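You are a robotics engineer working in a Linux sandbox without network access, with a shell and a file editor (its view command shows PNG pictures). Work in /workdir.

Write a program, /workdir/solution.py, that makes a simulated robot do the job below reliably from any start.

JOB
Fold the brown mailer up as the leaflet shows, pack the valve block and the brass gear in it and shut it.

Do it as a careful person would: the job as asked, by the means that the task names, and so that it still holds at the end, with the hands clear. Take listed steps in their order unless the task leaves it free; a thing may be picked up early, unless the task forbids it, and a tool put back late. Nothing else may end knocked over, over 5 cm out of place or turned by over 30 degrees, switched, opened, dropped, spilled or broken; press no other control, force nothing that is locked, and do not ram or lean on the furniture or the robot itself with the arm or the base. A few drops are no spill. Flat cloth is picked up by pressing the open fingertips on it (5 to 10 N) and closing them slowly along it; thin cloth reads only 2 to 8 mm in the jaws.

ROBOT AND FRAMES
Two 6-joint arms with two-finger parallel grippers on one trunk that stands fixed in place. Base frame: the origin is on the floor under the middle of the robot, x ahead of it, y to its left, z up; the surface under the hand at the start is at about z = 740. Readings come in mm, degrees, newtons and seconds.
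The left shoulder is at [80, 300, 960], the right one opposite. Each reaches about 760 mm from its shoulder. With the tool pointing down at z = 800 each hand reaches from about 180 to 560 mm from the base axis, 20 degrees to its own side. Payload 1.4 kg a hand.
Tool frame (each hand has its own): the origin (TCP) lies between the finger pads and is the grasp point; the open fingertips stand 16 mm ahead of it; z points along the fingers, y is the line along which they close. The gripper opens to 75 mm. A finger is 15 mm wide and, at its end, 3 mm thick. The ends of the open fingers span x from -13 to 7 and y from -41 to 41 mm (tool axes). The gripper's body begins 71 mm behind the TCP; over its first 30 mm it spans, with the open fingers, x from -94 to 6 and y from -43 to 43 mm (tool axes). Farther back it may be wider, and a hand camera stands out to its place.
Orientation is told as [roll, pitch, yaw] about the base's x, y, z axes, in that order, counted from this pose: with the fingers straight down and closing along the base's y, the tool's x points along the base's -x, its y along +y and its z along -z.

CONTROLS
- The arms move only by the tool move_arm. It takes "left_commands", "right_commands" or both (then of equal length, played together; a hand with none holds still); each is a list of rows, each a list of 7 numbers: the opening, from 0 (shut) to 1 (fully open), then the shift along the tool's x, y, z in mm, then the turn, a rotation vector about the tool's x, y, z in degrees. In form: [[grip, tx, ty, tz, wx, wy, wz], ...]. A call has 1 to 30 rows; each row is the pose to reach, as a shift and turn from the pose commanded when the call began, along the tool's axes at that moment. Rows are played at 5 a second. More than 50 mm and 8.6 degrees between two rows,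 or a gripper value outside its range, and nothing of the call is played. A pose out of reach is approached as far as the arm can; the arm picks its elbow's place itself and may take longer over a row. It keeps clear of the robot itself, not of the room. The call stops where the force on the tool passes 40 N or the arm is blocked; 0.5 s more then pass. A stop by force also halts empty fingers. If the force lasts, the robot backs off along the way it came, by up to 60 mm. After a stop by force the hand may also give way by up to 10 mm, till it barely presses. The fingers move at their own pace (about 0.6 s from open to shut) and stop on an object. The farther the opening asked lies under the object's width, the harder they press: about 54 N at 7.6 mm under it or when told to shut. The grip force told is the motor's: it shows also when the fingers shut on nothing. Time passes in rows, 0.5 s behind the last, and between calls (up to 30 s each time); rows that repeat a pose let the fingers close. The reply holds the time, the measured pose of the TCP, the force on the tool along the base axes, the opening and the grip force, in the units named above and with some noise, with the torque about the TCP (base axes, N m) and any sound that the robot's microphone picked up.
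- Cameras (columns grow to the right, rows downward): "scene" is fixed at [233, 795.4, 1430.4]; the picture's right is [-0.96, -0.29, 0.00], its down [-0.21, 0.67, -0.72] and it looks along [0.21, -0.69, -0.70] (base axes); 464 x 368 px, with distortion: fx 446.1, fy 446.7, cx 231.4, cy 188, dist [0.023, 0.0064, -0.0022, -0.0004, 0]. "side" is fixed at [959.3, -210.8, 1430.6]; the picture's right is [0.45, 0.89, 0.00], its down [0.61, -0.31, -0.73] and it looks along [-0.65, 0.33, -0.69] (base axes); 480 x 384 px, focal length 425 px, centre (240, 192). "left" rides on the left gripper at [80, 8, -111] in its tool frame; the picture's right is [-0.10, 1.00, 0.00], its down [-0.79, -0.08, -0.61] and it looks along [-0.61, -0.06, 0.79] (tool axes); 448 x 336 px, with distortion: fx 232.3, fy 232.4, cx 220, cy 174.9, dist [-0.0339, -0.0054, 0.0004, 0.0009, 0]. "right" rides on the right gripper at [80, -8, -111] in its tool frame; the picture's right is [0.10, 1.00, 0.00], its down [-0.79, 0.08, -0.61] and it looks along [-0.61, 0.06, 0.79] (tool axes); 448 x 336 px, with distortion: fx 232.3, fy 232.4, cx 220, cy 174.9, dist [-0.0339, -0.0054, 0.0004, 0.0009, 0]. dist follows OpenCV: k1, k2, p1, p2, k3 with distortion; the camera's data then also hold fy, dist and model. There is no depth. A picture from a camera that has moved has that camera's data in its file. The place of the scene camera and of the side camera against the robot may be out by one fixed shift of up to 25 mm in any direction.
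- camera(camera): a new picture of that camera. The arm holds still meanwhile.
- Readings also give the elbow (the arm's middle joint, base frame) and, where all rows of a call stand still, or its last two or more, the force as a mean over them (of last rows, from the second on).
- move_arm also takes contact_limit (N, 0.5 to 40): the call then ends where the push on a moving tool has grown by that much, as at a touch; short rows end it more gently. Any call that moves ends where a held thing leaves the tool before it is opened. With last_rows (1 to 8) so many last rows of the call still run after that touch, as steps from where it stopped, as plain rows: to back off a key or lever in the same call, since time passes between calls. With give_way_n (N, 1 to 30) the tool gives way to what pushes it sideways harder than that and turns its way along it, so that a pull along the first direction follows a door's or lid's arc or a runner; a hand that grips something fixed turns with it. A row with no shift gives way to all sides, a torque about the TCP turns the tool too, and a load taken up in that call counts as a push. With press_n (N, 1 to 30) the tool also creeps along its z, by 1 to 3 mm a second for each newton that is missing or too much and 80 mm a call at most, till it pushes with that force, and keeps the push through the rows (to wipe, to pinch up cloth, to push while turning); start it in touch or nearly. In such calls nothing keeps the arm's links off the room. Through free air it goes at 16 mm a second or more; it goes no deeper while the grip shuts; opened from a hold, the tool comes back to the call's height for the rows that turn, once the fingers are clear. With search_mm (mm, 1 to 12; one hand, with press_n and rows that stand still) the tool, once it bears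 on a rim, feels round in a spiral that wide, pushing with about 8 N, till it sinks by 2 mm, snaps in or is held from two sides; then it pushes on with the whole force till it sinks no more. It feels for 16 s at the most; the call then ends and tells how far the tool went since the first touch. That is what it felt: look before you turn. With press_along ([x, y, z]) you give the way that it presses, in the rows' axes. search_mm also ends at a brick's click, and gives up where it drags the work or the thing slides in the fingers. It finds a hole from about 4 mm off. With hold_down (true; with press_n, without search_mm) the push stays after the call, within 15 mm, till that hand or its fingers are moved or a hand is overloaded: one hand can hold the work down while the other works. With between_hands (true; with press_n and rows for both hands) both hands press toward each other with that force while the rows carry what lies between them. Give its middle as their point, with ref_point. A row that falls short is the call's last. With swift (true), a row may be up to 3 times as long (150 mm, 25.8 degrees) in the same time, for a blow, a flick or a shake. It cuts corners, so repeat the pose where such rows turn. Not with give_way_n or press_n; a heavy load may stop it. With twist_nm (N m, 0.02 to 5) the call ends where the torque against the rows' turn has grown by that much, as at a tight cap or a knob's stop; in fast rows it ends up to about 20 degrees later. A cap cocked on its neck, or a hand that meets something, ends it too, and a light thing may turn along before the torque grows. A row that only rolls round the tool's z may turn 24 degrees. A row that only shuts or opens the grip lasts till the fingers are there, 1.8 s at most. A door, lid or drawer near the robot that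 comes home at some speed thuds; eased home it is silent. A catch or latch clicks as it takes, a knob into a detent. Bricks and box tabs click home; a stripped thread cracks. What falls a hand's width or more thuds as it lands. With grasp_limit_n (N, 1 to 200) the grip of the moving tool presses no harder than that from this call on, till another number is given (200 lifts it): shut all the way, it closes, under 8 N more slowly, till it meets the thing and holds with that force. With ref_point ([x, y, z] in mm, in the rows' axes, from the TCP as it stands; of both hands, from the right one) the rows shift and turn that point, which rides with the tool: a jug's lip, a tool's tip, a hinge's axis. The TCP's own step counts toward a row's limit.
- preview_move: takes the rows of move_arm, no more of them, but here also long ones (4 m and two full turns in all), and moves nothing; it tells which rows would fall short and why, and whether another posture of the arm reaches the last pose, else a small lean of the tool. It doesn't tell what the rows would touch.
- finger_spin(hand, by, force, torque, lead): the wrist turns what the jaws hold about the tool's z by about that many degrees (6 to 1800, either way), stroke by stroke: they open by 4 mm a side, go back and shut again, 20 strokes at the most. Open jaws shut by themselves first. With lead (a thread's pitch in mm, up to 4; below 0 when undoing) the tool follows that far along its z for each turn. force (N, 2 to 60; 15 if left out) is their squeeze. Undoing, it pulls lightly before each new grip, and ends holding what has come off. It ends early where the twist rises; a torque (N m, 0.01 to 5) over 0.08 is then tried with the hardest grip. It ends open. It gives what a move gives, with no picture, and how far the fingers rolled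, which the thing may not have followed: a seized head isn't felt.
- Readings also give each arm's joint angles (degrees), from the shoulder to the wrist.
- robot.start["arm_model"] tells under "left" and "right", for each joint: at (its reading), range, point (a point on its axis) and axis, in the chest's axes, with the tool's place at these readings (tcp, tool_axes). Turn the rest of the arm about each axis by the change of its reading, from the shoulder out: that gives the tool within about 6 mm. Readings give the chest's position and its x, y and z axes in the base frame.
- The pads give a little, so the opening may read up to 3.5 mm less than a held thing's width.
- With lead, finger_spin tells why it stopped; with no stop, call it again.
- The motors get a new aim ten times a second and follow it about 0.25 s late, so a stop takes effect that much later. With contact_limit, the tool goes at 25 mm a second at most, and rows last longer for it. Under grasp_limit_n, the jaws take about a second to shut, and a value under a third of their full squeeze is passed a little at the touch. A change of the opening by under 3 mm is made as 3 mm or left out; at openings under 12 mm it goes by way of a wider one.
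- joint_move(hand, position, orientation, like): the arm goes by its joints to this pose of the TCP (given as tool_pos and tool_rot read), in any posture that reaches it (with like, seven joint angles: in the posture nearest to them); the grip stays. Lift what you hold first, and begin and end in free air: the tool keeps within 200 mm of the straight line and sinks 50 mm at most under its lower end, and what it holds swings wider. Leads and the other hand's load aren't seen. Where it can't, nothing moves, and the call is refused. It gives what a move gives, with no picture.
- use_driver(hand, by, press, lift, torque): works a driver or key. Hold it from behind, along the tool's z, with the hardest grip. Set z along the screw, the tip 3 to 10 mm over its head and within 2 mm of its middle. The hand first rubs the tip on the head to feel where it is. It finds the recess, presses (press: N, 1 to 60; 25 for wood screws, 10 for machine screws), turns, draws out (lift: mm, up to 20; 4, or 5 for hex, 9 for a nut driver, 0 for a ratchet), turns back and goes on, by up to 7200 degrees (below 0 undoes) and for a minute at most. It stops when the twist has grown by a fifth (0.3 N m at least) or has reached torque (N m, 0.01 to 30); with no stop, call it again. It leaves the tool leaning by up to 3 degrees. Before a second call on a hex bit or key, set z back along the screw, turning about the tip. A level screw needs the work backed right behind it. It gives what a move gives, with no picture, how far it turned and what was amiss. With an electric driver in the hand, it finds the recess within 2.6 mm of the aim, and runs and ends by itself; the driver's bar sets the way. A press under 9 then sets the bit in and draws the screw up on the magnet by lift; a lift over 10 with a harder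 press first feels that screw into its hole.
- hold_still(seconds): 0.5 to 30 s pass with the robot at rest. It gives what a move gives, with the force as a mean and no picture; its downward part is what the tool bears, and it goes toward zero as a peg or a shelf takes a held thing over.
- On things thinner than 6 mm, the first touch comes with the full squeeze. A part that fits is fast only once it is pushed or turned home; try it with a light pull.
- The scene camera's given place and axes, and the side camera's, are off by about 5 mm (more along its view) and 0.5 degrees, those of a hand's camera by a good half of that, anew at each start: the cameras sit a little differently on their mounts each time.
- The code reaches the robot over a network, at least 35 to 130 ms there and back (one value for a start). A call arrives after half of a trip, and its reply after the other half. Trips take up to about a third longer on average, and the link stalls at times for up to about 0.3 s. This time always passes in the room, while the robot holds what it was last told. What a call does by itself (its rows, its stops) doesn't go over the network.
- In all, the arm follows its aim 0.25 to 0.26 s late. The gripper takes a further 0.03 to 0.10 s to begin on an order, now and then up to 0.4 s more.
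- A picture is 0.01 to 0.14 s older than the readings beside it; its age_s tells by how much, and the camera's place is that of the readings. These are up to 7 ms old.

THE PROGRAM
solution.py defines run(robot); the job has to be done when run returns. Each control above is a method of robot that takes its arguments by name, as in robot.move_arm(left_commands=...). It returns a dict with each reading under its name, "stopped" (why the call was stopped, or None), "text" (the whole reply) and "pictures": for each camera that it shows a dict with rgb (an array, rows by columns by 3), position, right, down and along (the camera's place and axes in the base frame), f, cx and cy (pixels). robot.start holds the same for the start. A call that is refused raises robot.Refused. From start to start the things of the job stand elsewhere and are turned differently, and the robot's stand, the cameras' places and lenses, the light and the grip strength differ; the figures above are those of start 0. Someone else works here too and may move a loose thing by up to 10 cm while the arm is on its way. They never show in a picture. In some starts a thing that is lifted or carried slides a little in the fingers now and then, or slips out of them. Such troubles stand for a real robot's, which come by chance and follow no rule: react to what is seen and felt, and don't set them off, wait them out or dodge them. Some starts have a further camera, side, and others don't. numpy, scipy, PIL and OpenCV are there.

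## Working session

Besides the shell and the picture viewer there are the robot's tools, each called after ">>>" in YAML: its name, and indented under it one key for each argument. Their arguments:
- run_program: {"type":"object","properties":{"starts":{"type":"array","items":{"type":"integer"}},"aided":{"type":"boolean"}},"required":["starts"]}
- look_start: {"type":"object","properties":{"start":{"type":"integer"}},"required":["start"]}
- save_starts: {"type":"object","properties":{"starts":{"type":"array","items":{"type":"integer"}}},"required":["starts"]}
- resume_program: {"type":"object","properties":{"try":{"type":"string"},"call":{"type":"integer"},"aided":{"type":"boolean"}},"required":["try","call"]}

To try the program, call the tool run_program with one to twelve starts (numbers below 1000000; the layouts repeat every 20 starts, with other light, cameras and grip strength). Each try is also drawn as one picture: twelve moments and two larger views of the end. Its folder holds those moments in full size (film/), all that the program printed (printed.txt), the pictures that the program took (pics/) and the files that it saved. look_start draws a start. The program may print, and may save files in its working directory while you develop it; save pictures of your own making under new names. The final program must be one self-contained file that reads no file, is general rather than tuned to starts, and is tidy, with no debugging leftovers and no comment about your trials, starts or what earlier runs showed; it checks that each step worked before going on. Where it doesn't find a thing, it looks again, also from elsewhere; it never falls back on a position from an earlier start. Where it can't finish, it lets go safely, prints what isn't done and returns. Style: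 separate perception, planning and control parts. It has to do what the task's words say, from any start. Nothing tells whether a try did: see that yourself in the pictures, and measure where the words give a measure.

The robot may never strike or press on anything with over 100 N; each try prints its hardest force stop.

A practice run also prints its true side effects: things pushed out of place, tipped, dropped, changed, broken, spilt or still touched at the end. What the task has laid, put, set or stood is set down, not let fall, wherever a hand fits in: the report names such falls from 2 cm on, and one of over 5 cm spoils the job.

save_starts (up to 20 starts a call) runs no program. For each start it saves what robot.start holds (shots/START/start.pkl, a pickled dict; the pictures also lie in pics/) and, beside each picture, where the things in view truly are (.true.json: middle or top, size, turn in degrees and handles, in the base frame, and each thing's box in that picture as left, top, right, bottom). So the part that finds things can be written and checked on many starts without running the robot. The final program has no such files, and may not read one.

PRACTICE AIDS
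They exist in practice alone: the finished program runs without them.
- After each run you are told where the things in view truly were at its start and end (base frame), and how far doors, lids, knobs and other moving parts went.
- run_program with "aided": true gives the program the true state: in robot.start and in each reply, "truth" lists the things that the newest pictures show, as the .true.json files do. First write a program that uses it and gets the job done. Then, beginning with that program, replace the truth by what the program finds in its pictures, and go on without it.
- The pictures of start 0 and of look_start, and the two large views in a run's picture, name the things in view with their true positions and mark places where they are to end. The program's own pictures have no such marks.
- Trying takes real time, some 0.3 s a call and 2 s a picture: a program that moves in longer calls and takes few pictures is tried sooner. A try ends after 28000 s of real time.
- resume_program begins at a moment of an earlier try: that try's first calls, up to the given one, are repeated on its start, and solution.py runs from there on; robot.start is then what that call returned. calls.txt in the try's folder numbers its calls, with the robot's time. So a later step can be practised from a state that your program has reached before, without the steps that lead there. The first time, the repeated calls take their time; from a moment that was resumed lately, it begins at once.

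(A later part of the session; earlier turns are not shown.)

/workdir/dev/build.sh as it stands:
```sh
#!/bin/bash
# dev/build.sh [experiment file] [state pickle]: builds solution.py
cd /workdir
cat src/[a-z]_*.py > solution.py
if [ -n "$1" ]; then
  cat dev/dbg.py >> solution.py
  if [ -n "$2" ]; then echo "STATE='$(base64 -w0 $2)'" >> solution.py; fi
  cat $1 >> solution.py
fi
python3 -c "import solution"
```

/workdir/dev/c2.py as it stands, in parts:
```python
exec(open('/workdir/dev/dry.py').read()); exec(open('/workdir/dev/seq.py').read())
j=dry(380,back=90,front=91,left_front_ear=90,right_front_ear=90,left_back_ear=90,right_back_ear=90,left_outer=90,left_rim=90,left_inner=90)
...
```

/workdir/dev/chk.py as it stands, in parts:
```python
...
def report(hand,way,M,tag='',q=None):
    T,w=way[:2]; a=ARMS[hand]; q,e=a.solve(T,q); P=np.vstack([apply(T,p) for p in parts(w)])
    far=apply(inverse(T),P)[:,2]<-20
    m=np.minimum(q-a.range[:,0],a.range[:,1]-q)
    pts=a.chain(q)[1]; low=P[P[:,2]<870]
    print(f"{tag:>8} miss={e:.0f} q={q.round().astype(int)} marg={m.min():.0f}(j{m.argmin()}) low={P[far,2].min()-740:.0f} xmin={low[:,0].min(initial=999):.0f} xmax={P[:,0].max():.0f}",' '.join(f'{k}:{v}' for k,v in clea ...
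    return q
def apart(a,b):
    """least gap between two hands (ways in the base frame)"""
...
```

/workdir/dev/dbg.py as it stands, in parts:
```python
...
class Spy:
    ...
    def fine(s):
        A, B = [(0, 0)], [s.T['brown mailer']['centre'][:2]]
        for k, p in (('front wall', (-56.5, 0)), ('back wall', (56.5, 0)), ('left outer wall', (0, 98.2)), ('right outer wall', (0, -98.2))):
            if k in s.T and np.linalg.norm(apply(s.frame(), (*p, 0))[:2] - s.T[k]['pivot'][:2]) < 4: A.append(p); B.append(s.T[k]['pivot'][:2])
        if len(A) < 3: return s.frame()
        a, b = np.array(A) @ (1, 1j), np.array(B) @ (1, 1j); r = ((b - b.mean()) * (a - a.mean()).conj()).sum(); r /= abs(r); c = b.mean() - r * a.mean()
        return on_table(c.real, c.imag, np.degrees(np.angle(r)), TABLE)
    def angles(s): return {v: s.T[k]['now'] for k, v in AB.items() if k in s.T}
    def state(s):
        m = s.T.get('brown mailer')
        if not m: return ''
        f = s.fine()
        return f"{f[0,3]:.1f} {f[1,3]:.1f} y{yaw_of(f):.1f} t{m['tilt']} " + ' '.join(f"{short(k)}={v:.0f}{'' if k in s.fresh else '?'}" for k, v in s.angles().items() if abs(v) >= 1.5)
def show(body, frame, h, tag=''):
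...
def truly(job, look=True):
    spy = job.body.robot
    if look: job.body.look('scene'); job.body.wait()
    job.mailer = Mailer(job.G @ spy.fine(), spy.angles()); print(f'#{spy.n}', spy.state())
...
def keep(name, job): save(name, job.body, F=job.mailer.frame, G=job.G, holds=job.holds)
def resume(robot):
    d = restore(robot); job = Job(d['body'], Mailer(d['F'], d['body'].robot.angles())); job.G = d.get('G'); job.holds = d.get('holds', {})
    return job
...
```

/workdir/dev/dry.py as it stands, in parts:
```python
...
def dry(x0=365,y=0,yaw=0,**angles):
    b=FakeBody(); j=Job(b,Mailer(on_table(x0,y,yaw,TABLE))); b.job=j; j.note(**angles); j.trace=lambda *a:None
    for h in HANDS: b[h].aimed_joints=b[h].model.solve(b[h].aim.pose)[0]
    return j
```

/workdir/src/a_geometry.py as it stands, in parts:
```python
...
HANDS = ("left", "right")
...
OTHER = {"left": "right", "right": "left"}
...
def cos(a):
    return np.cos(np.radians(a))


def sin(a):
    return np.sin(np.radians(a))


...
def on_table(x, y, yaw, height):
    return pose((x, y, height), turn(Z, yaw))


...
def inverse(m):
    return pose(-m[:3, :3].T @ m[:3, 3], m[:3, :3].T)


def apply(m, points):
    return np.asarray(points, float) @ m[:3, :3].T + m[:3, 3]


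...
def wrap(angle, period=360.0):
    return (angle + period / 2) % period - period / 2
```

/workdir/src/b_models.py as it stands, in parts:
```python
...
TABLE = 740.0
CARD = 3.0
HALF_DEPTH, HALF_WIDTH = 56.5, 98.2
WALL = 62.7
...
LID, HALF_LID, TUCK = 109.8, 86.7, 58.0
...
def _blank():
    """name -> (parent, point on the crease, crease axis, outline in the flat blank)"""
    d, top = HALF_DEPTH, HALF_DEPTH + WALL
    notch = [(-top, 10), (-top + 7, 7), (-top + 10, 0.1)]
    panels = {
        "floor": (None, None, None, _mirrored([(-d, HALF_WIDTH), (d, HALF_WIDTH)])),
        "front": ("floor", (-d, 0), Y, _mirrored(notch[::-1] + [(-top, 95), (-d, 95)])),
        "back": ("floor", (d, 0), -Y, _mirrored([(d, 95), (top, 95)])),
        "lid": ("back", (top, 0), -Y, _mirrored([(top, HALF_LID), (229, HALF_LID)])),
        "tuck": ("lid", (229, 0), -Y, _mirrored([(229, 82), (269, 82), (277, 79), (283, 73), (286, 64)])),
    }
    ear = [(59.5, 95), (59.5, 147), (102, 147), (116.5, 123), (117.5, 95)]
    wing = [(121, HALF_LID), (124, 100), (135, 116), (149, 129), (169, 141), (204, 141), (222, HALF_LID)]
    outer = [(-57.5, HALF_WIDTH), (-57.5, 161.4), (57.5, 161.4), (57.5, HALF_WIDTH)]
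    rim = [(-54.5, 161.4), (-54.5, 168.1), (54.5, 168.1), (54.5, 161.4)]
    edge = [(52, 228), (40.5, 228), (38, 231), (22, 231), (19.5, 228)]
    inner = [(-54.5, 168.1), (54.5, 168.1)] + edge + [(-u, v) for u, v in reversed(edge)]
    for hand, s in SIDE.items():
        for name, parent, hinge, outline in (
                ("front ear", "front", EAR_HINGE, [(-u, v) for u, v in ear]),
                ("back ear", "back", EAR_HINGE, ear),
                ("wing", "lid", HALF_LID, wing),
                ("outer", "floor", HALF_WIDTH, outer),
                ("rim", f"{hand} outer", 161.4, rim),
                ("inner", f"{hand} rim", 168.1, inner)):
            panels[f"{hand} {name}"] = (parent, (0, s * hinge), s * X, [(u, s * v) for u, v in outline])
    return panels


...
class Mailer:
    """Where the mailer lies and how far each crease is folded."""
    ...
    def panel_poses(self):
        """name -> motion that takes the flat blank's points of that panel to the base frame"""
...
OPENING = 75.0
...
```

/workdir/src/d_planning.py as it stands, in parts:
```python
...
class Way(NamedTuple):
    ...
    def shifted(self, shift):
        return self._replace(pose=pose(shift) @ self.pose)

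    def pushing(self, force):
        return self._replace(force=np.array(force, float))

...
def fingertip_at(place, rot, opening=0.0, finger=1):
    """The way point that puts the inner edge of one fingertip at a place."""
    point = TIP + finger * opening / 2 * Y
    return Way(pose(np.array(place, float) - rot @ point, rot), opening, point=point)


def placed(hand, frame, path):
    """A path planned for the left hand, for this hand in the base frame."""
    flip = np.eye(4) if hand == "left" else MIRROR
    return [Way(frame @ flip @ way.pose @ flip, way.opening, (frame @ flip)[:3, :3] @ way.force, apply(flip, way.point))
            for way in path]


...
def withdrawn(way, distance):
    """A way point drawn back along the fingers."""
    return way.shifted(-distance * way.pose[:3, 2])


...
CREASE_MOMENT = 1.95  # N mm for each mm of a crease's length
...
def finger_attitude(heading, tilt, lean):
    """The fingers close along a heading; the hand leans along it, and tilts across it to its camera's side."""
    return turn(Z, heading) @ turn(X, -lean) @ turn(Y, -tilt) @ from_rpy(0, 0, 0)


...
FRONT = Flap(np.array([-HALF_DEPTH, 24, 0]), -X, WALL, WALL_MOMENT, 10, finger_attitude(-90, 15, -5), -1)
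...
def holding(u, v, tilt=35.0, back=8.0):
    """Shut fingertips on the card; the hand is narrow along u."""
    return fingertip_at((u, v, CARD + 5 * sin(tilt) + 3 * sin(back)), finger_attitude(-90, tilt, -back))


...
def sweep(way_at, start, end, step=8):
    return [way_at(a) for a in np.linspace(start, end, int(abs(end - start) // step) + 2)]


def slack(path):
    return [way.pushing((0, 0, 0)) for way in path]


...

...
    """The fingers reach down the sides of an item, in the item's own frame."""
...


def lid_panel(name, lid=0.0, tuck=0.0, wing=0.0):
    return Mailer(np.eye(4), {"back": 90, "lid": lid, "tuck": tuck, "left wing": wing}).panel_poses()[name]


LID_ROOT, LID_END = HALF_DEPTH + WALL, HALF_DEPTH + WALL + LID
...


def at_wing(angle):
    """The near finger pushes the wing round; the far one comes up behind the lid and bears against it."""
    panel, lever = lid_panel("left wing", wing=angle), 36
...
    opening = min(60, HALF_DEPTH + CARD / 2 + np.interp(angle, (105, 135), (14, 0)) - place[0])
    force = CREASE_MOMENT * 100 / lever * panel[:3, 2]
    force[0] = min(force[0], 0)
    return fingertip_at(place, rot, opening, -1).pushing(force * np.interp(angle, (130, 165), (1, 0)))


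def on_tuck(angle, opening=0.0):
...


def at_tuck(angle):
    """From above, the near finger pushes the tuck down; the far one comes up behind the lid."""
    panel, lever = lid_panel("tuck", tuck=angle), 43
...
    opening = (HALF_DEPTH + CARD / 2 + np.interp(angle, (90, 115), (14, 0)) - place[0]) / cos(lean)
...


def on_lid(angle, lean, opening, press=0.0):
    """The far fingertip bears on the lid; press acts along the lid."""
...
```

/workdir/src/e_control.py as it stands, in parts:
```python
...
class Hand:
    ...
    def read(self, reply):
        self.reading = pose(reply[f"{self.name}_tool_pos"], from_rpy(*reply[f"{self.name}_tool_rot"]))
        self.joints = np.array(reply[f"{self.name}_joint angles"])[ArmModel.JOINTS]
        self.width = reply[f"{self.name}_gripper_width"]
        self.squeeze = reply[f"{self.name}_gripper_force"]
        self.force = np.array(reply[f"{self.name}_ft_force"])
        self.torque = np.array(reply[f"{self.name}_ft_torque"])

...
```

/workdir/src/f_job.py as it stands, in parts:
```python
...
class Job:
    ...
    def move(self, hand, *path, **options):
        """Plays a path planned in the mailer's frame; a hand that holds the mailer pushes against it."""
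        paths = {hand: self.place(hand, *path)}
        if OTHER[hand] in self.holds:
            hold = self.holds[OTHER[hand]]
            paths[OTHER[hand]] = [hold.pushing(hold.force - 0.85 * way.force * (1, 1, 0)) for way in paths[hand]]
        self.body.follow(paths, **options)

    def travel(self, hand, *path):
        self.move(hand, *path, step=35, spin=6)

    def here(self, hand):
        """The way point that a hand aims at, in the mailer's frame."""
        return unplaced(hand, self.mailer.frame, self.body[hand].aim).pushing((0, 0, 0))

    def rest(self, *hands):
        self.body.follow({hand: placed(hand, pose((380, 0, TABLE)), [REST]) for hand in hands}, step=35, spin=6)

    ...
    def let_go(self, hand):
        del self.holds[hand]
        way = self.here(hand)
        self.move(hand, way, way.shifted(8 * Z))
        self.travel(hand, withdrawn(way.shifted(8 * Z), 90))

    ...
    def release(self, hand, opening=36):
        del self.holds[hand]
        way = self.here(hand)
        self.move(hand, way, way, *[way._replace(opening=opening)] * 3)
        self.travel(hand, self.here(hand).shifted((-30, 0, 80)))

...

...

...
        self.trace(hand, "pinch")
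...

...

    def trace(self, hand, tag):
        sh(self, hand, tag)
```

```bash
cd /workdir
python3 - <<'E'
s=open('src/d_planning.py').read()
s=s[:s.index('def at_item(')]+'''def at_item(opening, height=0.0, tilt=35.0):
    """The fingers reach down the sides of an item, in the item's own frame."""
    return fingertip_at((2, 0, 5.5 + height), finger_attitude(0, tilt, 0), opening, 0)


def lid_panel(name, lid=0.0, tuck=0.0, wing=0.0):
    return Mailer(np.eye(4), {"back": 90, "lid": lid, "tuck": tuck, "left wing": wing}).panel_poses()[name]


LID_ROOT, LID_END = HALF_DEPTH + WALL, HALF_DEPTH + WALL + LID
HOLDING_IN_BOX = holding(0, 8, 28, 16)


def at_wing(angle):
    """The near finger pushes the wing round; the far one comes up behind the lid and bears against it."""
    panel, lever = lid_panel("left wing", wing=angle), 36
    rot = finger_attitude(-90, np.interp(angle, (0, 60, 115), (52, 58, 76)), 0)
    place = apply(panel, (LID_ROOT + 50, HALF_LID + lever, -np.interp(angle, (0, 90), (5, 0))))
    opening = min(60, HALF_DEPTH + CARD / 2 + np.interp(angle, (105, 135), (14, 0)) - place[0])
    force = CREASE_MOMENT * 100 / lever * panel[:3, 2]
    force[0] = min(force[0], 0)
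    return fingertip_at(place, rot, opening, -1).pushing(force * np.interp(angle, (130, 165), (1, 0)))


def on_tuck(angle, opening=0.0):
    """The fingers take the tuck by its faces and turn with it."""
    place = apply(lid_panel("tuck", tuck=angle), (LID_END + 24, 25, CARD / 2))
    return fingertip_at(place, finger_attitude(-90, 45, -angle), opening, 0)


def at_tuck(angle):
    """From above, the near finger pushes the tuck down; the far one comes up behind the lid."""
    panel, lever = lid_panel("tuck", tuck=angle), 43
    lean = np.interp(angle, (35, 100, 150), (-10, 5, 0))
    place = apply(panel, (LID_END + lever, 20, 0)) + 2 * Z
    opening = (HALF_DEPTH + CARD / 2 + np.interp(angle, (90, 115), (14, 0)) - place[0]) / cos(lean)
    return fingertip_at(place, finger_attitude(-90, 30, lean), opening, -1).pushing(-6 * sin(angle) * Z)


def on_lid(angle, lean, opening, press=0.0):
    """The far fingertip bears on the lid; press acts along the lid."""
    panel, lever = lid_panel("lid", lid=angle), LID - 41
    force = CREASE_MOMENT * 2 * HALF_LID / lever * min(1, angle / 13) * panel[:3, 2] - press * panel[:3, 0]
    return fingertip_at(apply(panel, (LID_ROOT + lever, 20, 0)), finger_attitude(-90, 30, -lean), opening, 1).pushing(force)
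'''
open('src/d_planning.py','w').write(s)
s=open('src/f_job.py').read()
s=s.replace('''    def trace(self''','''    def fold_wing(self, hand):
        start = self.mailer.angles[f"{hand} wing"]
        entry = slack([at_wing(start)])[0]
        behind = -10 * lid_panel("left wing", wing=start)[:3, 2]
        self.travel(hand, entry.shifted(behind + (-40, 130, 60)), entry.shifted(behind + (0, 55, 15)))
        self.move(hand, entry.shifted(behind), entry, *sweep(at_wing, start, 90))
        self.trace(hand, "wing 90")
        self.move(hand, *sweep(at_wing, 90, 170), *[at_wing(170)] * 2, grasp_limit_n=25)
        self.trace(hand, "wing 170")
        self.move(hand, *slack(sweep(at_wing, 170, 75, 16)))
        self.travel(hand, self.here(hand).shifted((0, 70, 25)))

    def pack(self, hand, frame, width, spot):
        opening = min(width + 26, OPENING)
        self.body.move(hand, *placed(hand, frame, [at_item(opening, 110), at_item(opening, 30)]), step=35, spin=6)
        self.body.move(hand, *placed(hand, frame, [at_item(opening), at_item(opening), *[at_item(0)] * 5]), grasp_limit_n=200)
        self.trace(hand, "grasp")
        self.body.move(hand, *placed(hand, frame, [at_item(0, 85)]), step=20)
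        down = at_item(0).shifted((*spot, CARD))
        self.move(hand, down.shifted((-70, 130, 85)), down.shifted((-55, 0, 85)), down.shifted((-6, 0, 80)), step=25)
        self.move(hand, down.shifted((-3, 0, 40)), down, down.pushing(-3 * Z))
        self.trace(hand, "down")
        free = down._replace(opening=width + 12)
        self.move(hand, *[free] * 3, free.shifted(25 * Z))
        self.travel(hand, withdrawn(free.shifted(25 * Z), 110))

    def bend_tuck(self, hand):
        entry = on_tuck(0, 44)
        self.travel(hand, withdrawn(entry, 70).shifted((-30, 30, 0)), withdrawn(entry, 62))
        self.move(hand, entry, *[on_tuck(0)] * 5, grasp_limit_n=200)
        self.trace(hand, "pinch")
        self.move(hand, *sweep(lambda angle: on_tuck(angle).pushing((min(angle / 6, 2), 0, -8)), 0, 72))
        self.trace(hand, "bent")
        self.move(hand, *sweep(on_tuck, 72, 36), *[on_tuck(36, 36)] * 3)
        self.travel(hand, withdrawn(self.here(hand), 65))

    def shut(self, hand):
        start = self.mailer.angles["tuck"]
        entry = slack([at_tuck(start)])[0]
        self.travel(hand, entry.shifted((-40, 20, 45)), entry.shifted((12, 0, 35)))
        self.move(hand, entry.shifted((8, 0, 8)), entry, *sweep(at_tuck, start, 60))
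        self.trace(hand, 60)
        for a, b in ((60, 90), (90, 120), (120, 170)):
            self.move(hand, *sweep(at_tuck, a, b), grasp_limit_n=25)
            self.trace(hand, b)
        self.move(hand, on_lid(0, 0, 0), on_lid(0, 0, 0), *[on_lid(a, a, 0, 10) for a in range(0, 31, 5)])
        self.trace(hand, "lid 30")
        self.move(hand, on_lid(35, 27, 25, 4), on_lid(40, 22, 44, 2))
        self.trace(hand, "lid 40")
        for angles in ((45, 50, 55), (60, 65, 70)):
            self.move(hand, *[on_lid(a, 20, 44, 2) for a in angles])
            self.trace(hand, angles[-1])
        self.move(hand, on_lid(72, 0, 50, 1), on_lid(74, -8, OPENING), on_lid(80, -8, OPENING))
        self.trace(hand, 80)
        for force in (5, 10, 16):
            self.move(hand, *[on_lid(90, -8, OPENING).pushing(-force * Z)] * 3)
            self.trace(hand, f"press {force}")
        self.move(hand, on_lid(90, -8, OPENING, 0).pushing((0, 0, 0)).shifted(30 * Z))
        self.travel(hand, withdrawn(self.here(hand), 110))

    def trace(self''')
open('src/f_job.py','w').write(s)
E
cat >> dev/seq.py <<'E'
def wings(job, see):
    for hand in HANDS:
        job.rest(*HANDS); job.travel(OTHER[hand], withdrawn(HOLDING_IN_BOX, 130)); job.hold(OTHER[hand], HOLDING_IN_BOX, 16); see()
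        job.fold_wing(hand); job.rest(hand); job.let_go(OTHER[hand]); see(**{f'{hand}_wing': 90})
    job.rest(*HANDS)
def packing(job, see, items):
    for hand, frame, width in items[::-1]:
        job.pack(hand, frame, width, (2, 29)); job.rest(hand); see()
def closing(job, see):
    job.bend_tuck('left'); see(tuck=34); job.shut('left'); job.rest('left'); see()
E
cat > dev/c4.py <<'E'
exec(open('/workdir/dev/dry.py').read()); exec(open('/workdir/dev/seq.py').read())
box=dict(back=90,front=90,**{f'{h} {n}':90 for h in HANDS for n in ('front ear','back ear','outer','rim','inner')})
for x0,yaw in ((384,-6),(360,6)):
    print(x0,yaw); j=dry(x0,0,yaw,**box)
    wings(j,j.note); packing(j,j.note,[('left',on_table(484,325,-75,TABLE),36),('right',on_table(558,-288,0,TABLE),48)]); closing(j,j.note)
F=j.mailer.frame; M=lambda **k: Mailer(F,{**box,**{a.replace('_',' '):v for a,v in k.items()}}); P=lambda h,w: placed(h,F,[w])[0]; q=None
hold=P('right',HOLDING_IN_BOX); report('right',hold,M(right_wing=90),'hold')
for a in (0,30,60,90,110,140,170): w=P('left',at_wing(a)); q=report('left',w,M(left_wing=a),f'wing{a}',q)
print(apart(w,hold))
for a in (0,40,72): q=report('left',P('left',on_tuck(a,3)),M(tuck=a,left_wing=90),f'tuck{a}',q)
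for a in (34,60,90): w=P('left',at_tuck(a)); q=report('left',w,M(tuck=a,left_wing=90,right_wing=90),f'top{a} w{w.opening:.0f}',q)
E
python3 dev/c4.py
```

```text
384 -6
3 wings:58>hold:37 T {'r:floor': (7, '11/11'), 'r:front': (7, '11/11')}
5 wings:59>fold_wing:184 T {'l:joint': (2, '12/21')}
12 wings:59>let_go:45 T {'r:front': (9, '1/8')}
15 wings:58>hold:37 T {'l:lw': (-2, '6/11'), 'l:floor': (7, '11/11'), 'l:front': (7, '11/11')}
24 wings:59>let_go:45 T {'l:front': (9, '1/8'), 'l:lw': (2, '3/8')}
29 packing:63>pack:199 T {'r:tuck': (9, '41/41')}
32 packing:63>pack:204 T {'r:tuck': (9, '1/10'), 'r:rw': (-3, '1/10')}
37 packing:63>pack:199 T {'l:tuck': (9, '35/35')}
40 packing:63>pack:204 T {'l:tuck': (9, '1/10'), 'l:lw': (2, '1/10')}
46 closing:65>bend_tuck:214 T {'l:tuck': (8, '1/6')}
61 closing:65>shut:238 T {'l:tuck': (-8, '2/10')}
360 6
3 wings:58>hold:37 T {'r:floor': (7, '11/11'), 'r:front': (7, '11/11')}
12 wings:59>let_go:45 T {'r:front': (9, '1/8')}
15 wings:58>hold:37 T {'l:lw': (-2, '6/11'), 'l:floor': (7, '11/11'), 'l:front': (7, '11/11')}
17 wings:59>fold_wing:184 T {'r:joint': (4, '11/20')}
24 wings:59>let_go:45 T {'l:front': (9, '1/8'), 'l:lw': (2, '3/8')}
25 wings:60>rest:34 T {'l:lw': (9, '5/22')}
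29 packing:63>pack:199 T {'r:tuck': (9, '40/40')}
32 packing:63>pack:204 T {'r:tuck': (9, '1/10'), 'r:rw': (-3, '1/10'), 'r:shelf': (6, '3/10')}
37 packing:63>pack:199 T {'l:tuck': (9, '40/40')}
40 packing:63>pack:204 T {'l:tuck': (9, '1/10'), 'l:lw': (2, '1/10'), 'l:shelf': (0, '3/10')}
46 closing:65>bend_tuck:214 T {'l:tuck': (8, '1/6')}
61 closing:65>shut:238 T {'l:tuck': (-8, '2/10')}
    hold miss=0 q=[ 43  32 124  -5  77 -53] marg=51(j2) low=44 xmin=280 xmax=388 floor:-0@a front:2@y
   wing0 miss=0 q=[  9  20 116  25  40 -66] marg=38(j4) low=112 xmin=376 xmax=458 lw:-5@B
  wing30 miss=0 q=[  9  19 120  21  38 -65] marg=36(j4) low=104 xmin=366 xmax=447 lw:-1@A
  wing60 miss=0 q=[ 10  18 124  14  35 -61] marg=33(j4) low=96 xmin=359 xmax=447 lw:-1@A
  wing90 miss=0 q=[ 10  20 130  -4  27 -53] marg=25(j4) low=70 xmin=349 xmax=447 lw:-2@A
 wing110 miss=0 q=[ 10  23 134 -22  22 -43] marg=20(j4) low=53 xmin=339 xmax=444 lw:-1@A
 wing140 miss=0 q=[ 12  25 135 -32  23 -36] marg=21(j4) low=49 xmin=345 xmax=437 lid:0@b lw:-0@A
 wing170 miss=0 q=[ 13  27 133 -33  24 -35] marg=22(j4) low=49 xmin=354 xmax=446 lid:-0@b tuck:5@b lw:-0@A
(np.float64(28.0), 'C', 'C')
   tuck0 miss=0 q=[ 27  18  97  37  53 -48] marg=51(j3) low=215 xmin=999 xmax=459 tuck:-0@A
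  tuck40 miss=0 q=[ 39  -2 136 -11  80 -56] marg=39(j2) low=193 xmin=999 xmax=404 tuck:-0@A
  tuck72 miss=0 q=[ 48  13 157 -67  98 -75] marg=18(j2) low=156 xmin=999 xmax=396 tuck:-0@A
top34 w39 miss=0 q=[ 36  18  89  46  74 -47] marg=42(j3) low=252 xmin=999 xmax=442 tuck:-2@A
top60 w52 miss=0 q=[ 35  21  87  49  70 -46] marg=39(j3) low=241 xmin=999 xmax=454 tuck:-1@A
top90 w59 miss=0 q=[ 33  26  85  51  66 -46] marg=37(j3) low=217 xmin=999 xmax=468 tuck:-0@A
```

```bash
cd /workdir
python3 - <<'E'
s=open('src/d_planning.py').read()
s=s.replace('''HOLDING_IN_BOX = holding(0, 8, 28, 16)
''','''

def on_front_wall(opening):
    return fingertip_at((-HALF_DEPTH, 25, 38), finger_attitude(-90, 30, 0), opening, 0)
''')
open('src/d_planning.py','w').write(s)
s=open('src/f_job.py').read()
s=s.replace('''    def fold_wing(self''','''    def hold_front_wall(self, hand):
        entry = on_front_wall(36)
        self.travel(hand, entry.shifted((-10, 30, 85)), entry.shifted((0, 0, 45)))
        self.move(hand, entry, *[on_front_wall(0)] * 5, on_front_wall(0).pushing(-15 * Z), grasp_limit_n=200)
        self.holds[hand] = self.body[hand].aim
        self.trace(hand, "front")

    def fold_wing(self''')
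s=s.replace("self.travel(hand, self.here(hand).shifted((-30, 0, 80)))","self.travel(hand, self.here(hand).shifted((-10, 0, 35)), self.here(hand).shifted((-30, 0, 80)))")
open('src/f_job.py','w').write(s)
s=open('dev/seq.py').read()
s=s.replace("job.travel(OTHER[hand], withdrawn(HOLDING_IN_BOX, 130)); job.hold(OTHER[hand], HOLDING_IN_BOX, 16); see()","job.hold_front_wall(OTHER[hand]); see()")
s=s.replace("job.fold_wing(hand); job.rest(hand); job.let_go(OTHER[hand])","job.fold_wing(hand); job.rest(hand); job.release(OTHER[hand])").replace("(2, 29)","(2, 32)")
open('dev/seq.py','w').write(s)
E
cat > dev/c4.py <<'E'
exec(open('/workdir/dev/dry.py').read()); exec(open('/workdir/dev/seq.py').read())
box=dict(back=90,front=90,**{f'{h} {n}':90 for h in HANDS for n in ('front ear','back ear','outer','rim','inner')})
for x0,yaw in ((384,-6),):
    print(x0,yaw); j=dry(x0,0,yaw,**box)
    packing(j,j.note,[('left',on_table(484,325,-75,TABLE),36),('right',on_table(558,-288,0,TABLE),48)]); wings(j,j.note); closing(j,j.note)
E
python3 dev/c4.py
cat > dev/x15.py <<'E'
def main(robot):
    job = resume(robot); body = job.body; spy = body.robot; see = lambda **k: truly(job); see(); Spy.verbose = True
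    items = []
    for hand, name, width in (('left', 'valve block', 36), ('right', 'brass gear', 48)):
        t = spy.T[name]; items.append((hand, job.G @ on_table(*t['centre'][:2], wrap(t['yaw'], 180) * (hand == 'left'), TABLE), width))
    packing(job, see, items)
    for n in ('valve block', 'brass gear'): print(n, apply(inverse(spy.fine()), spy.T[n]['centre']), spy.T[n]['yaw'])
    keep('s15', job); wings(job, see); keep('s16', job); closing(job, see)
E
cat dev/seq.py >> dev/x15.py; dev/build.sh dev/x15.py runs/065_start17/s14.pkl
```

```text
384 -6
4 packing:63>pack:206 T {'r:tuck': (9, '41/41')}
7 packing:63>pack:211 T {'r:tuck': (9, '1/10')}
12 packing:63>pack:206 T {'l:tuck': (9, '35/35')}
15 packing:63>pack:211 T {'l:tuck': (9, '1/10')}
20 wings:59>fold_wing:191 T {'l:joint': (2, '12/21')}
27 wings:59>release:178 T {'r:front': (7, '4/9')}
38 wings:59>release:178 T {'l:front': (7, '4/9')}
44 closing:65>bend_tuck:221 T {'l:tuck': (8, '1/6')}
59 closing:65>shut:245 T {'l:tuck': (-8, '2/10')}
```

>>> resume_program:
  try: "065_start17"
  call: 272
  aided: true

```text
start 17: the program ran to its end; ended at 693 s after 78 calls; force stops 0; side effects: none; picture: runs/067_start17/film.png
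truly, at the start (base frame, mm): brown mailer middle [379.0, 4.0, 741.0], turned -98.0 degrees; valve block middle [484.0, 325.0, 748.0], turned -75.0 degrees; brown mailer inside top [383.0, 3.0, 743.0], turned -98.0 degrees; brass gear middle [558.0, -288.0, 748.0], turned 89.0 degrees; brown mailer right inner wall middle [351.0, -194.0, 741.0], turned to 0.0 degrees (shut 90.0, open 0.0); brown mailer left inner wall middle [406.0, 201.0, 741.0], turned to 0.0 degrees (shut 90.0, open 0.0); brown mailer right wall top middle [356.0, -160.0, 741.0], turned to 0.0 degrees (shut 90.0, open 0.0); brown mailer left wall top middle [402.0, 167.0, 741.0], turned to 0.0 degrees (shut 90.0, open 0.0); brown mailer right outer wall middle [360.0, -125.0, 741.0], turned to -0.0 degrees (shut 90.0, open 0.0); brown mailer right front ear middle [276.0, -103.0, 741.0], turned to -0.0 degrees (shut 90.0, open 0.0); brown mailer left front ear middle [310.0, 135.0, 741.0], turned to -0.0 degrees (shut 90.0, open 0.0)
truly, at the end (base frame, mm): brown mailer middle [500.0, -40.0, 741.0], turned -114.0 degrees; valve block middle [417.0, 313.0, 748.0], turned -81.0 degrees; brown mailer inside top [504.0, -41.0, 743.0], turned -114.0 degrees; brass gear middle [479.0, -66.0, 751.0], turned 66.0 degrees; brown mailer right lid wing middle [470.0, -121.0, 837.0], turned to 90.3 degrees (shut 90.0, open 0.0); brown mailer right wall top middle [461.0, -126.0, 804.0], turned to 91.4 degrees (shut 90.0, open 0.0); brown mailer right front ear middle [433.0, -113.0, 771.0], turned to 89.5 degrees (shut 90.0, open 0.0); brown mailer right outer wall middle [460.0, -129.0, 773.0], turned to 89.6 degrees (shut 90.0, open 0.0); brown mailer right inner wall middle [463.0, -123.0,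 773.0], turned to 88.0 degrees (shut 90.0, open 0.0); brown mailer right back ear middle [490.0, -139.0, 772.0], turned to 89.5 degrees (shut 90.0, open 0.0); brown mailer tuck flap middle [471.0, -26.0, 904.0], turned to 36.5 degrees (shut 90.0, open 0.0); brown mailer lid middle [523.0, -50.0, 850.0], turned to 34.6 degrees (shut 90.0, open 0.0); brown mailer left front ear middle [511.0, 60.0, 771.0], turned to 89.5 degrees (shut 90.0, open 0.0); brown mailer left lid wing middle [542.0, 37.0, 837.0], turned to 90.3 degrees (shut 90.0, open 0.0); brown mailer front wall middle [449.0, -16.0, 773.0], turned to 90.4 degrees (shut 90.0, open 0.0); brown mailer left wall top middle [540.0, 47.0, 805.0], turned to 88.9 degrees (shut 90.0, open 0.0)
truly, parts that move: brown mailer right inner wall turns from 90 (shut) to 0 (open) degrees: 0 at the start, 0 to 107 on the way, 88 at the end; brown mailer left inner wall turns from 90 (shut) to 0 (open) degrees: 0 at the start, 0 to 0 on the way, 0 at the end; brown mailer right wall top turns from 90 (shut) to 0 (open) degrees: 0 at the start, 0 to 98.2 on the way, 91.4 at the end; brown mailer left wall top turns from 90 (shut) to 0 (open) degrees: 0 at the start, 0 to 90.6 on the way, 88.9 at the end; brown mailer right outer wall turns from 90 (shut) to 0 (open) degrees: -0 at the start, -0 to 90.4 on the way, 89.6 at the end; brown mailer right front ear turns from 90 (shut) to 0 (open) degrees: -0 at the start, -0 to 90 on the way, 89.5 at the end; brown mailer left front ear turns from 90 (shut) to 0 (open) degrees: -0 at the start, -0 to 89.9 on the way, 89.5 at the end; brown mailer left outer wall turns from 90 (shut) to 0 (open) degrees: 89.6 at the start, 89.6 to 90.4 on the way, 89.6 at the end
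L=16 T=63 lfe=90 lbe=89? lo=90 lr=89 li=90? lw=90 rfe=90? rbe=90 ro=90 rr=92 ri=88 rw=90
  ~336 shut:1097 x=428 y=-16 yaw=-10 L=36
#336 120 l tip=-3.0 24.5 153.4 err=-21.5 4.5 -2.4 P=-2.5 1.7 -6.0 |F|=8 w=41/2 | 428.0 -15.8 y-9.9 t0 F=90 B=91 L=36 T=62 lfe=90 lbe=89? lo=90 lr=89 li=90? lw=90 rfe=90 rbe=90? ro=90 rr=92 ri=88 rw=90
  ~337 shut:1097 x=481 y=-31 yaw=-21 L=51 T=43
#337 170 l tip=41.1 21.3 133.4 err=-6.5 1.3 -0.5 P=7.4 -1.9 -2.5 |F|=8 w=11/1 | 481.3 -31.4 y-21.3 t0 F=90 B=91 L=51 T=43 lfe=90 lbe=89? lo=90 lr=89 li=90? lw=90 rfe=90 rbe=90? ro=90? rr=91 ri=88 rw=90
  ~338 shut:1099 x=488 y=-34 yaw=-23 L=65
#338 lid 30 l tip=-9.8 40.9 90.3 err=-33.2 20.9 -34.3 P=-1.3 1.0 -0.2 |F|=2 w=0/10 | 488.1 -33.8 y-23.1 t0 F=90 B=91 L=65 T=45 lfe=90 lbe=89? lo=90 lr=89 li=90? lw=90 rfe=90 rbe=90? ro=90? rr=91 ri=88 rw=90
  ~339 shut:1101 x=495 y=-38 yaw=-25 L=33 T=36
#339 lid 40 l tip=-8.3 29.7 97.1 err=-21.8 9.7 -20.7 P=1.3 -0.4 1.7 |F|=3 w=44/0 | 495.1 -37.9 y-24.8 t0 F=90 B=91? L=33 T=36 lfe=90 lbe=89? lo=90 lr=89 li=90? lw=90 rfe=90 rbe=90? ro=90 rr=91 ri=88 rw=90
#340 55 l tip=-19.7 28.8 86.1 err=-20.7 8.8 -18.8 P=0.3 -0.4 -0.8 |F|=1 w=44/0 | 495.1 -37.9 y-24.8 t0 F=90 B=91? L=33 T=36 lfe=90 lbe=89? lo=90 lr=89 li=90? lw=90 rfe=90 rbe=90? ro=90 rr=91 ri=88 rw=90
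#341 70 l tip=-22.7 30.8 74.2 err=-15.1 10.8 -15.0 P=-0.3 -0.6 -2.3 |F|=3 w=44/0 | 495.1 -37.9 y-24.8 t0 F=90 B=91? L=33 T=36 lfe=90 lbe=89? lo=90 lr=89 li=90? lw=90 rfe=90 rbe=90? ro=90 rr=91 ri=88 rw=90
  ~342 shut:1106 T=44
#342 80 l tip=-21.8 27.3 70.6 err=-10.9 7.3 -7.0 P=0.7 -1.1 -2.2 |F|=3 w=75/0 | 496.6 -38.0 y-25.0 t0 F=90 B=91? L=35 T=44 lfe=90 lbe=89? lo=90 lr=89 li=90? lw=90 rfe=90 rbe=90? ro=90 rr=91 ri=88 rw=90
  ~343 shut:1109 x=500 y=-40 T=36
#343 press 5 l tip=-19.0 24.5 58.8 err=-6.7 4.5 -6.9 P=0.7 -0.4 -2.7 |F|=3 w=75/0 | 500.4 -39.6 y-24.4 t0 F=90 B=91? L=35 T=36 lfe=90 lbe=89? lo=90 lr=89 li=90? lw=90 rfe=90 rbe=90? ro=90 rr=91 ri=88 rw=90
#344 press 10 l tip=-24.8 29.5 50.6 err=-12.5 9.5 -15.1 P=4.4 -0.7 -0.3 |F|=5 w=75/0 | 500.4 -39.6 y-24.4 t0 F=90 B=91? L=35 T=36 lfe=90 lbe=89? lo=90 lr=89 li=90? lw=90 rfe=90 rbe=90? ro=90 rr=91 ri=88 rw=90
#345 press 16 l tip=-31.4 36.5 43.9 err=-19.1 16.5 -21.8 P=0.5 -0.5 -1.0 |F|=1 w=75/0 | 500.4 -39.6 y-24.4 t0 F=90 B=91? L=35 T=36 lfe=90 lbe=89? lo=90 lr=89 li=90? lw=90 rfe=90 rbe=90? ro=90 rr=91 ri=88 rw=90
#350 500.4 -39.6 y-24.4 t0 F=90 B=90? L=35 T=36 lfe=90 lbe=89? lo=90? lr=89 li=90? lw=90 rfe=90 rbe=90 ro=90 rr=91 ri=88 rw=90
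```

```bash
cd /workdir && sed -E 's/ (lfe|lbe|lo|lr|li|rfe|rbe|ro|rr|ri|F|B)=(8[7-9]|9[0-2])\??//g' runs/067_start17/printed.txt | head -64
```

```text
#274 384.0 -2.0 y-6.3 t0
#276 grasp r tip=206.0 -266.7 6.8 err=-0.5 -1.9 1.3 P=1.6 0.7 -1.3 |F|=2 w=47/50 | 384.0 -2.0 y-6.3 t0
#279 down r tip=2.4 -31.9 10.0 err=-1.6 0.1 1.5 P=5.0 0.3 -17.3 |F|=20 w=47/51 | 384.0 -1.8 y-6.4 t0
#284 384.0 -1.8 y-6.4 t0
#286 grasp l tip=63.8 333.2 3.8 err=-0.1 -0.8 -1.7 P=-1.4 -1.2 0.3 |F|=2 w=0/36 | 384.0 -1.8 y-6.4 t0
#289 down l tip=0.6 33.8 5.9 err=-3.4 1.8 -2.6 P=2.9 -2.4 -7.0 |F|=9 w=0/37 | 384.0 -1.8 y-6.4 t0
  ~290 pack:1077 x=387 y=-6
#294 386.6 -6.2 y-6.8 t0
valve block [ -7.7 320.6   8. ] -81.0
brass gear [  2.1 -30.8  11. ] 83.0
SAVED s15 294
#297 front r tip=-59.4 -30.7 32.6 err=-2.9 -5.7 -5.4 P=0.0 2.8 -22.2 |F|=24 w=3/51 | 387.2 -6.2 y-7.3 t0
#299 387.4 -6.2 y-7.2 t0
  ~301 fold_wing:1059 lw=100
#301 wing 90 l tip=17.1 83.3 116.6 err=-3.4 -4.9 2.4 P=1.3 -1.6 -1.0 |F|=3 w=50/1 | 387.6 -6.2 y-7.2 t0 lw=100
  ~302 fold_wing:1061 lw=170
#302 wing 170 l tip=48.1 52.6 114.0 err=-0.7 1.1 -0.2 P=3.7 -1.4 -2.1 |F|=5 w=9/1 | 387.8 -6.2 y-7.3 t0 lw=170
  ~303 fold_wing:1063 lw=91
#309 387.8 -6.0 y-7.2 t0 lw=90
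  ~312 hold_front_wall:1050 x=389
#312 front l tip=-60.8 27.7 33.3 err=-4.3 2.7 -4.7 P=1.2 -2.9 -24.3 |F|=26 w=3/51 | 388.8 -6.2 y-7.3 t0 lw=90
#314 388.8 -6.2 y-7.3 t0 lw=90
  ~316 fold_wing:1059 rw=95
#316 wing 90 r tip=16.7 -85.8 115.6 err=-3.8 2.4 1.4 P=-0.4 3.9 -2.3 |F|=5 w=51/0 | 388.8 -6.4 y-7.4 t0 lw=90 rw=95
  ~317 fold_wing:1061 rw=170
#317 wing 170 r tip=49.4 -51.6 114.0 err=0.6 -0.1 -0.2 P=2.6 2.6 -0.6 |F|=5 w=9/1 | 388.8 -6.4 y-7.4 t0 lw=90 rw=170
  ~318 fold_wing:1063 rw=91
#324 388.8 -6.4 y-7.4 t0 L=-2 lw=90 rw=90
SAVED s16 325
#327 pinch l tip=56.3 24.7 197.8 err=-0.2 -0.3 -0.2 P=-2.6 -2.0 -4.3 |F|=6 w=2/51 | 389.0 -6.4 y-7.6 t0 lw=90 rw=90
  ~328 bend_tuck:1085 T=73
#328 bent l tip=32.7 27.1 175.5 err=-1.0 2.1 -6.0 P=2.5 -0.7 -7.9 |F|=9 w=2/51 | 389.2 -7.2 y-7.3 t1 L=2 T=73 lw=90 rw=90
  ~329 bend_tuck:1087 x=410 y=-13 T=36
#332 410.0 -12.8 y-7.0 t0 L=2 T=36 lw=90 rw=90
  ~334 shut:1094 L=8 T=43
#334 60 l tip=20.0 23.2 191.9 err=0.0 3.2 -6.9 P=4.7 -2.7 -0.7 |F|=6 w=52/0 | 410.0 -12.8 y-7.0 t0 L=8 T=43 lw=90 rw=90
  ~335 shut:1097 L=16 T=63
#335 90 l tip=5.8 22.9 174.1 err=-7.7 2.9 -3.4 P=6.7 -2.4 -5.1 |F|=8 w=59/1 | 409.4 -12.6 y-6.7 t0 L=16 T=63 lw=90 rw=90
  ~336 shut:1097 x=428 y=-16 yaw=-10 L=36
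#336 120 l tip=-3.0 24.5 153.4 err=-21.5 4.5 -2.4 P=-2.5 1.7 -6.0 |F|=8 w=41/2 | 428.0 -15.8 y-9.9 t0 L=36 T=62 lw=90 rw=90
  ~337 shut:1097 x=481 y=-31 yaw=-21 L=51 T=43
#337 170 l tip=41.1 21.3 133.4 err=-6.5 1.3 -0.5 P=7.4 -1.9 -2.5 |F|=8 w=11/1 | 481.3 -31.4 y-21.3 t0 L=51 T=43 lw=90 rw=90
  ~338 shut:1099 x=488 y=-34 yaw=-23 L=65
#338 lid 30 l tip=-9.8 40.9 90.3 err=-33.2 20.9 -34.3 P=-1.3 1.0 -0.2 |F|=2 w=0/10 | 488.1 -33.8 y-23.1 t0 L=65 T=45 lw=90 rw=90
  ~339 shut:1101 x=495 y=-38 yaw=-25 L=33 T=36
#339 lid 40 l tip=-8.3 29.7 97.1 err=-21.8 9.7 -20.7 P=1.3 -0.4 1.7 |F|=3 w=44/0 | 495.1 -37.9 y-24.8 t0 L=33 T=36 lw=90 rw=90
#340 55 l tip=-19.7 28.8 86.1 err=-20.7 8.8 -18.8 P=0.3 -0.4 -0.8 |F|=1 w=44/0 | 495.1 -37.9 y-24.8 t0 L=33 T=36 lw=90 rw=90
#341 70 l tip=-22.7 30.8 74.2 err=-15.1 10.8 -15.0 P=-0.3 -0.6 -2.3 |F|=3 w=44/0 | 495.1 -37.9 y-24.8 t0 L=33 T=36 lw=90 rw=90
  ~342 shut:1106 T=44
#342 80 l tip=-21.8 27.3 70.6 err=-10.9 7.3 -7.0 P=0.7 -1.1 -2.2 |F|=3 w=75/0 | 496.6 -38.0 y-25.0 t0 L=35 T=44 lw=90 rw=90
  ~343 shut:1109 x=500 y=-40 T=36
#343 press 5 l tip=-19.0 24.5 58.8 err=-6.7 4.5 -6.9 P=0.7 -0.4 -2.7 |F|=3 w=75/0 | 500.4 -39.6 y-24.4 t0 L=35 T=36 lw=90 rw=90
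#344 press 10 l tip=-24.8 29.5 50.6 err=-12.5 9.5 -15.1 P=4.4 -0.7 -0.3 |F|=5 w=75/0 | 500.4 -39.6 y-24.4 t0 L=35 T=36 lw=90 rw=90
#345 press 16 l tip=-31.4 36.5 43.9 err=-19.1 16.5 -21.8 P=0.5 -0.5 -1.0 |F|=1 w=75/0 | 500.4 -39.6 y-24.4 t0 L=35 T=36 lw=90 rw=90
#350 500.4 -39.6 y-24.4 t0 L=35 T=36 lw=90 rw=90
```

View /workdir/runs/067_start17/film.png

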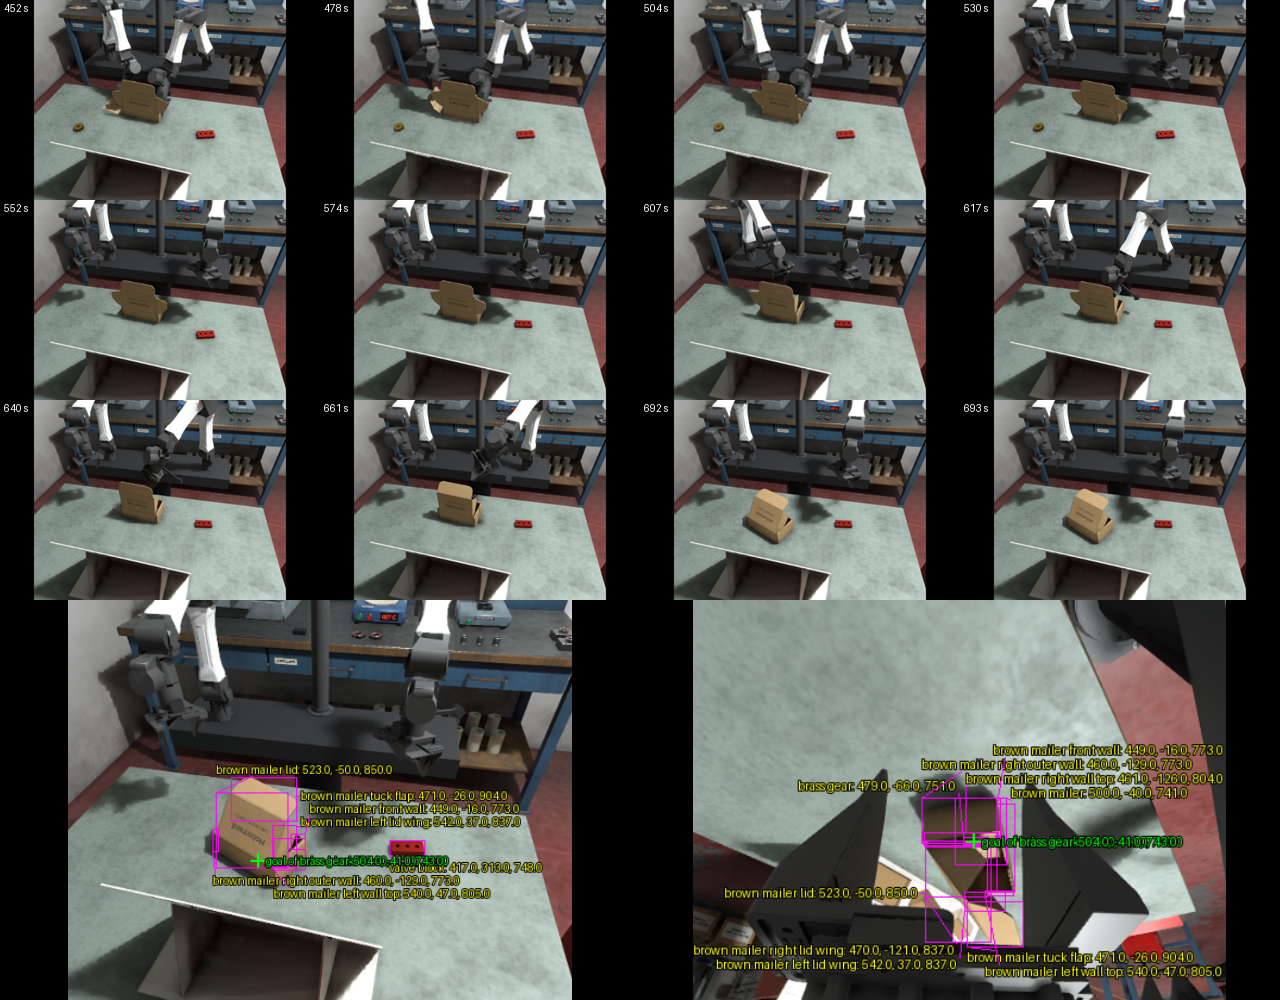

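```bash
cd /workdir
python3 - <<'E'
s=open('src/d_planning.py').read()
a=s.index('def on_tuck('); b=s.index('def at_tuck(')
s=s[:a]+'''def on_tuck(angle, opening=0.0):
    """The fingers take the tuck by its faces and turn with it; opened, the upper one pushes it on."""
    place = apply(lid_panel("tuck", tuck=angle), (LID_END + 41, 25, 0 if opening else CARD / 2))
    return fingertip_at(place, finger_attitude(-90, 45, -min(angle, 72)), opening, 1)


'''+s[b:]
s=s.replace(".pushing(-6 * sin(angle) * Z)",".pushing(np.array([1.5, 0, -5.5]) * sin(angle))")
s=s.replace("lean = np.interp(angle, (35, 100, 150), (-10, 5, 0))","lean = np.interp(angle, (55, 100, 150), (-5, 5, 0))")
open('src/d_planning.py','w').write(s)
s=open('src/f_job.py').read()
a=s.index('    def bend_tuck('); b=s.index('    def shut(')
s=s[:a]+'''    def bend_tuck(self, hand):
        entry = on_tuck(0, 44).shifted(20 * X)
        self.travel(hand, withdrawn(entry, 55).shifted((-30, 30, 0)), withdrawn(entry, 45))
        self.move(hand, entry, *[on_tuck(0)] * 5, grasp_limit_n=200)
        self.trace(hand, "pinch")
        self.move(hand, *sweep(lambda angle: on_tuck(angle).pushing((min(angle / 6, 2), 0, -8)), 0, 72))
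        self.trace(hand, "bent")
        for a, b in ((72, 76), (76, 100), (100, 128)):
            self.move(hand, *sweep(lambda angle: on_tuck(angle, 22).pushing((2, 0, -7)), a, b))
            self.trace(hand, b)
        self.move(hand, *sweep(lambda angle: on_tuck(angle, 22), 128, 72), on_tuck(58, 34))
        self.travel(hand, withdrawn(self.here(hand), 50))

'''+s[b:]
s=s.replace('''        self.move(hand, entry.shifted((8, 0, 8)), entry, *sweep(at_tuck, start, 60))
        self.trace(hand, 60)
        for a, b in ((60, 90), (90, 120), (120, 170)):''','''        self.move(hand, entry.shifted((4, 0, 10)), entry)
        for a, b in ((start, 80), (80, 100), (100, 125), (125, 170)):''')
s=s.replace("entry.shifted((-40, 20, 45)), entry.shifted((12, 0, 35))","entry.shifted((-40, 30, 45)), entry.shifted((6, 0, 35))")
open('src/f_job.py','w').write(s)
s=open('dev/dbg.py').read()
s=s.replace("if abs(v) >= 1.5)","if abs(v) >= 1.5 and not (s.boxed() and k not in ('lid', 'tuck') and 87 < v < 92.5))")
s=s.replace("    def angles(s)","    def boxed(s): return s.angles().get('right inner', 0) > 80 and s.angles().get('right outer', 0) > 85\n    def angles(s)")
open('dev/dbg.py','w').write(s)
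E
cat > dev/x16.py <<'E'
def main(robot):
    job = resume(robot); body = job.body; spy = body.robot; see = lambda **k: truly(job); see()
    job.bend_tuck('left'); see(); keep('s17', job); job.shut('left'); job.rest('left'); see()
E
dev/build.sh dev/x16.py runs/067_start17/s16.pkl
```

```text
(no output)
```

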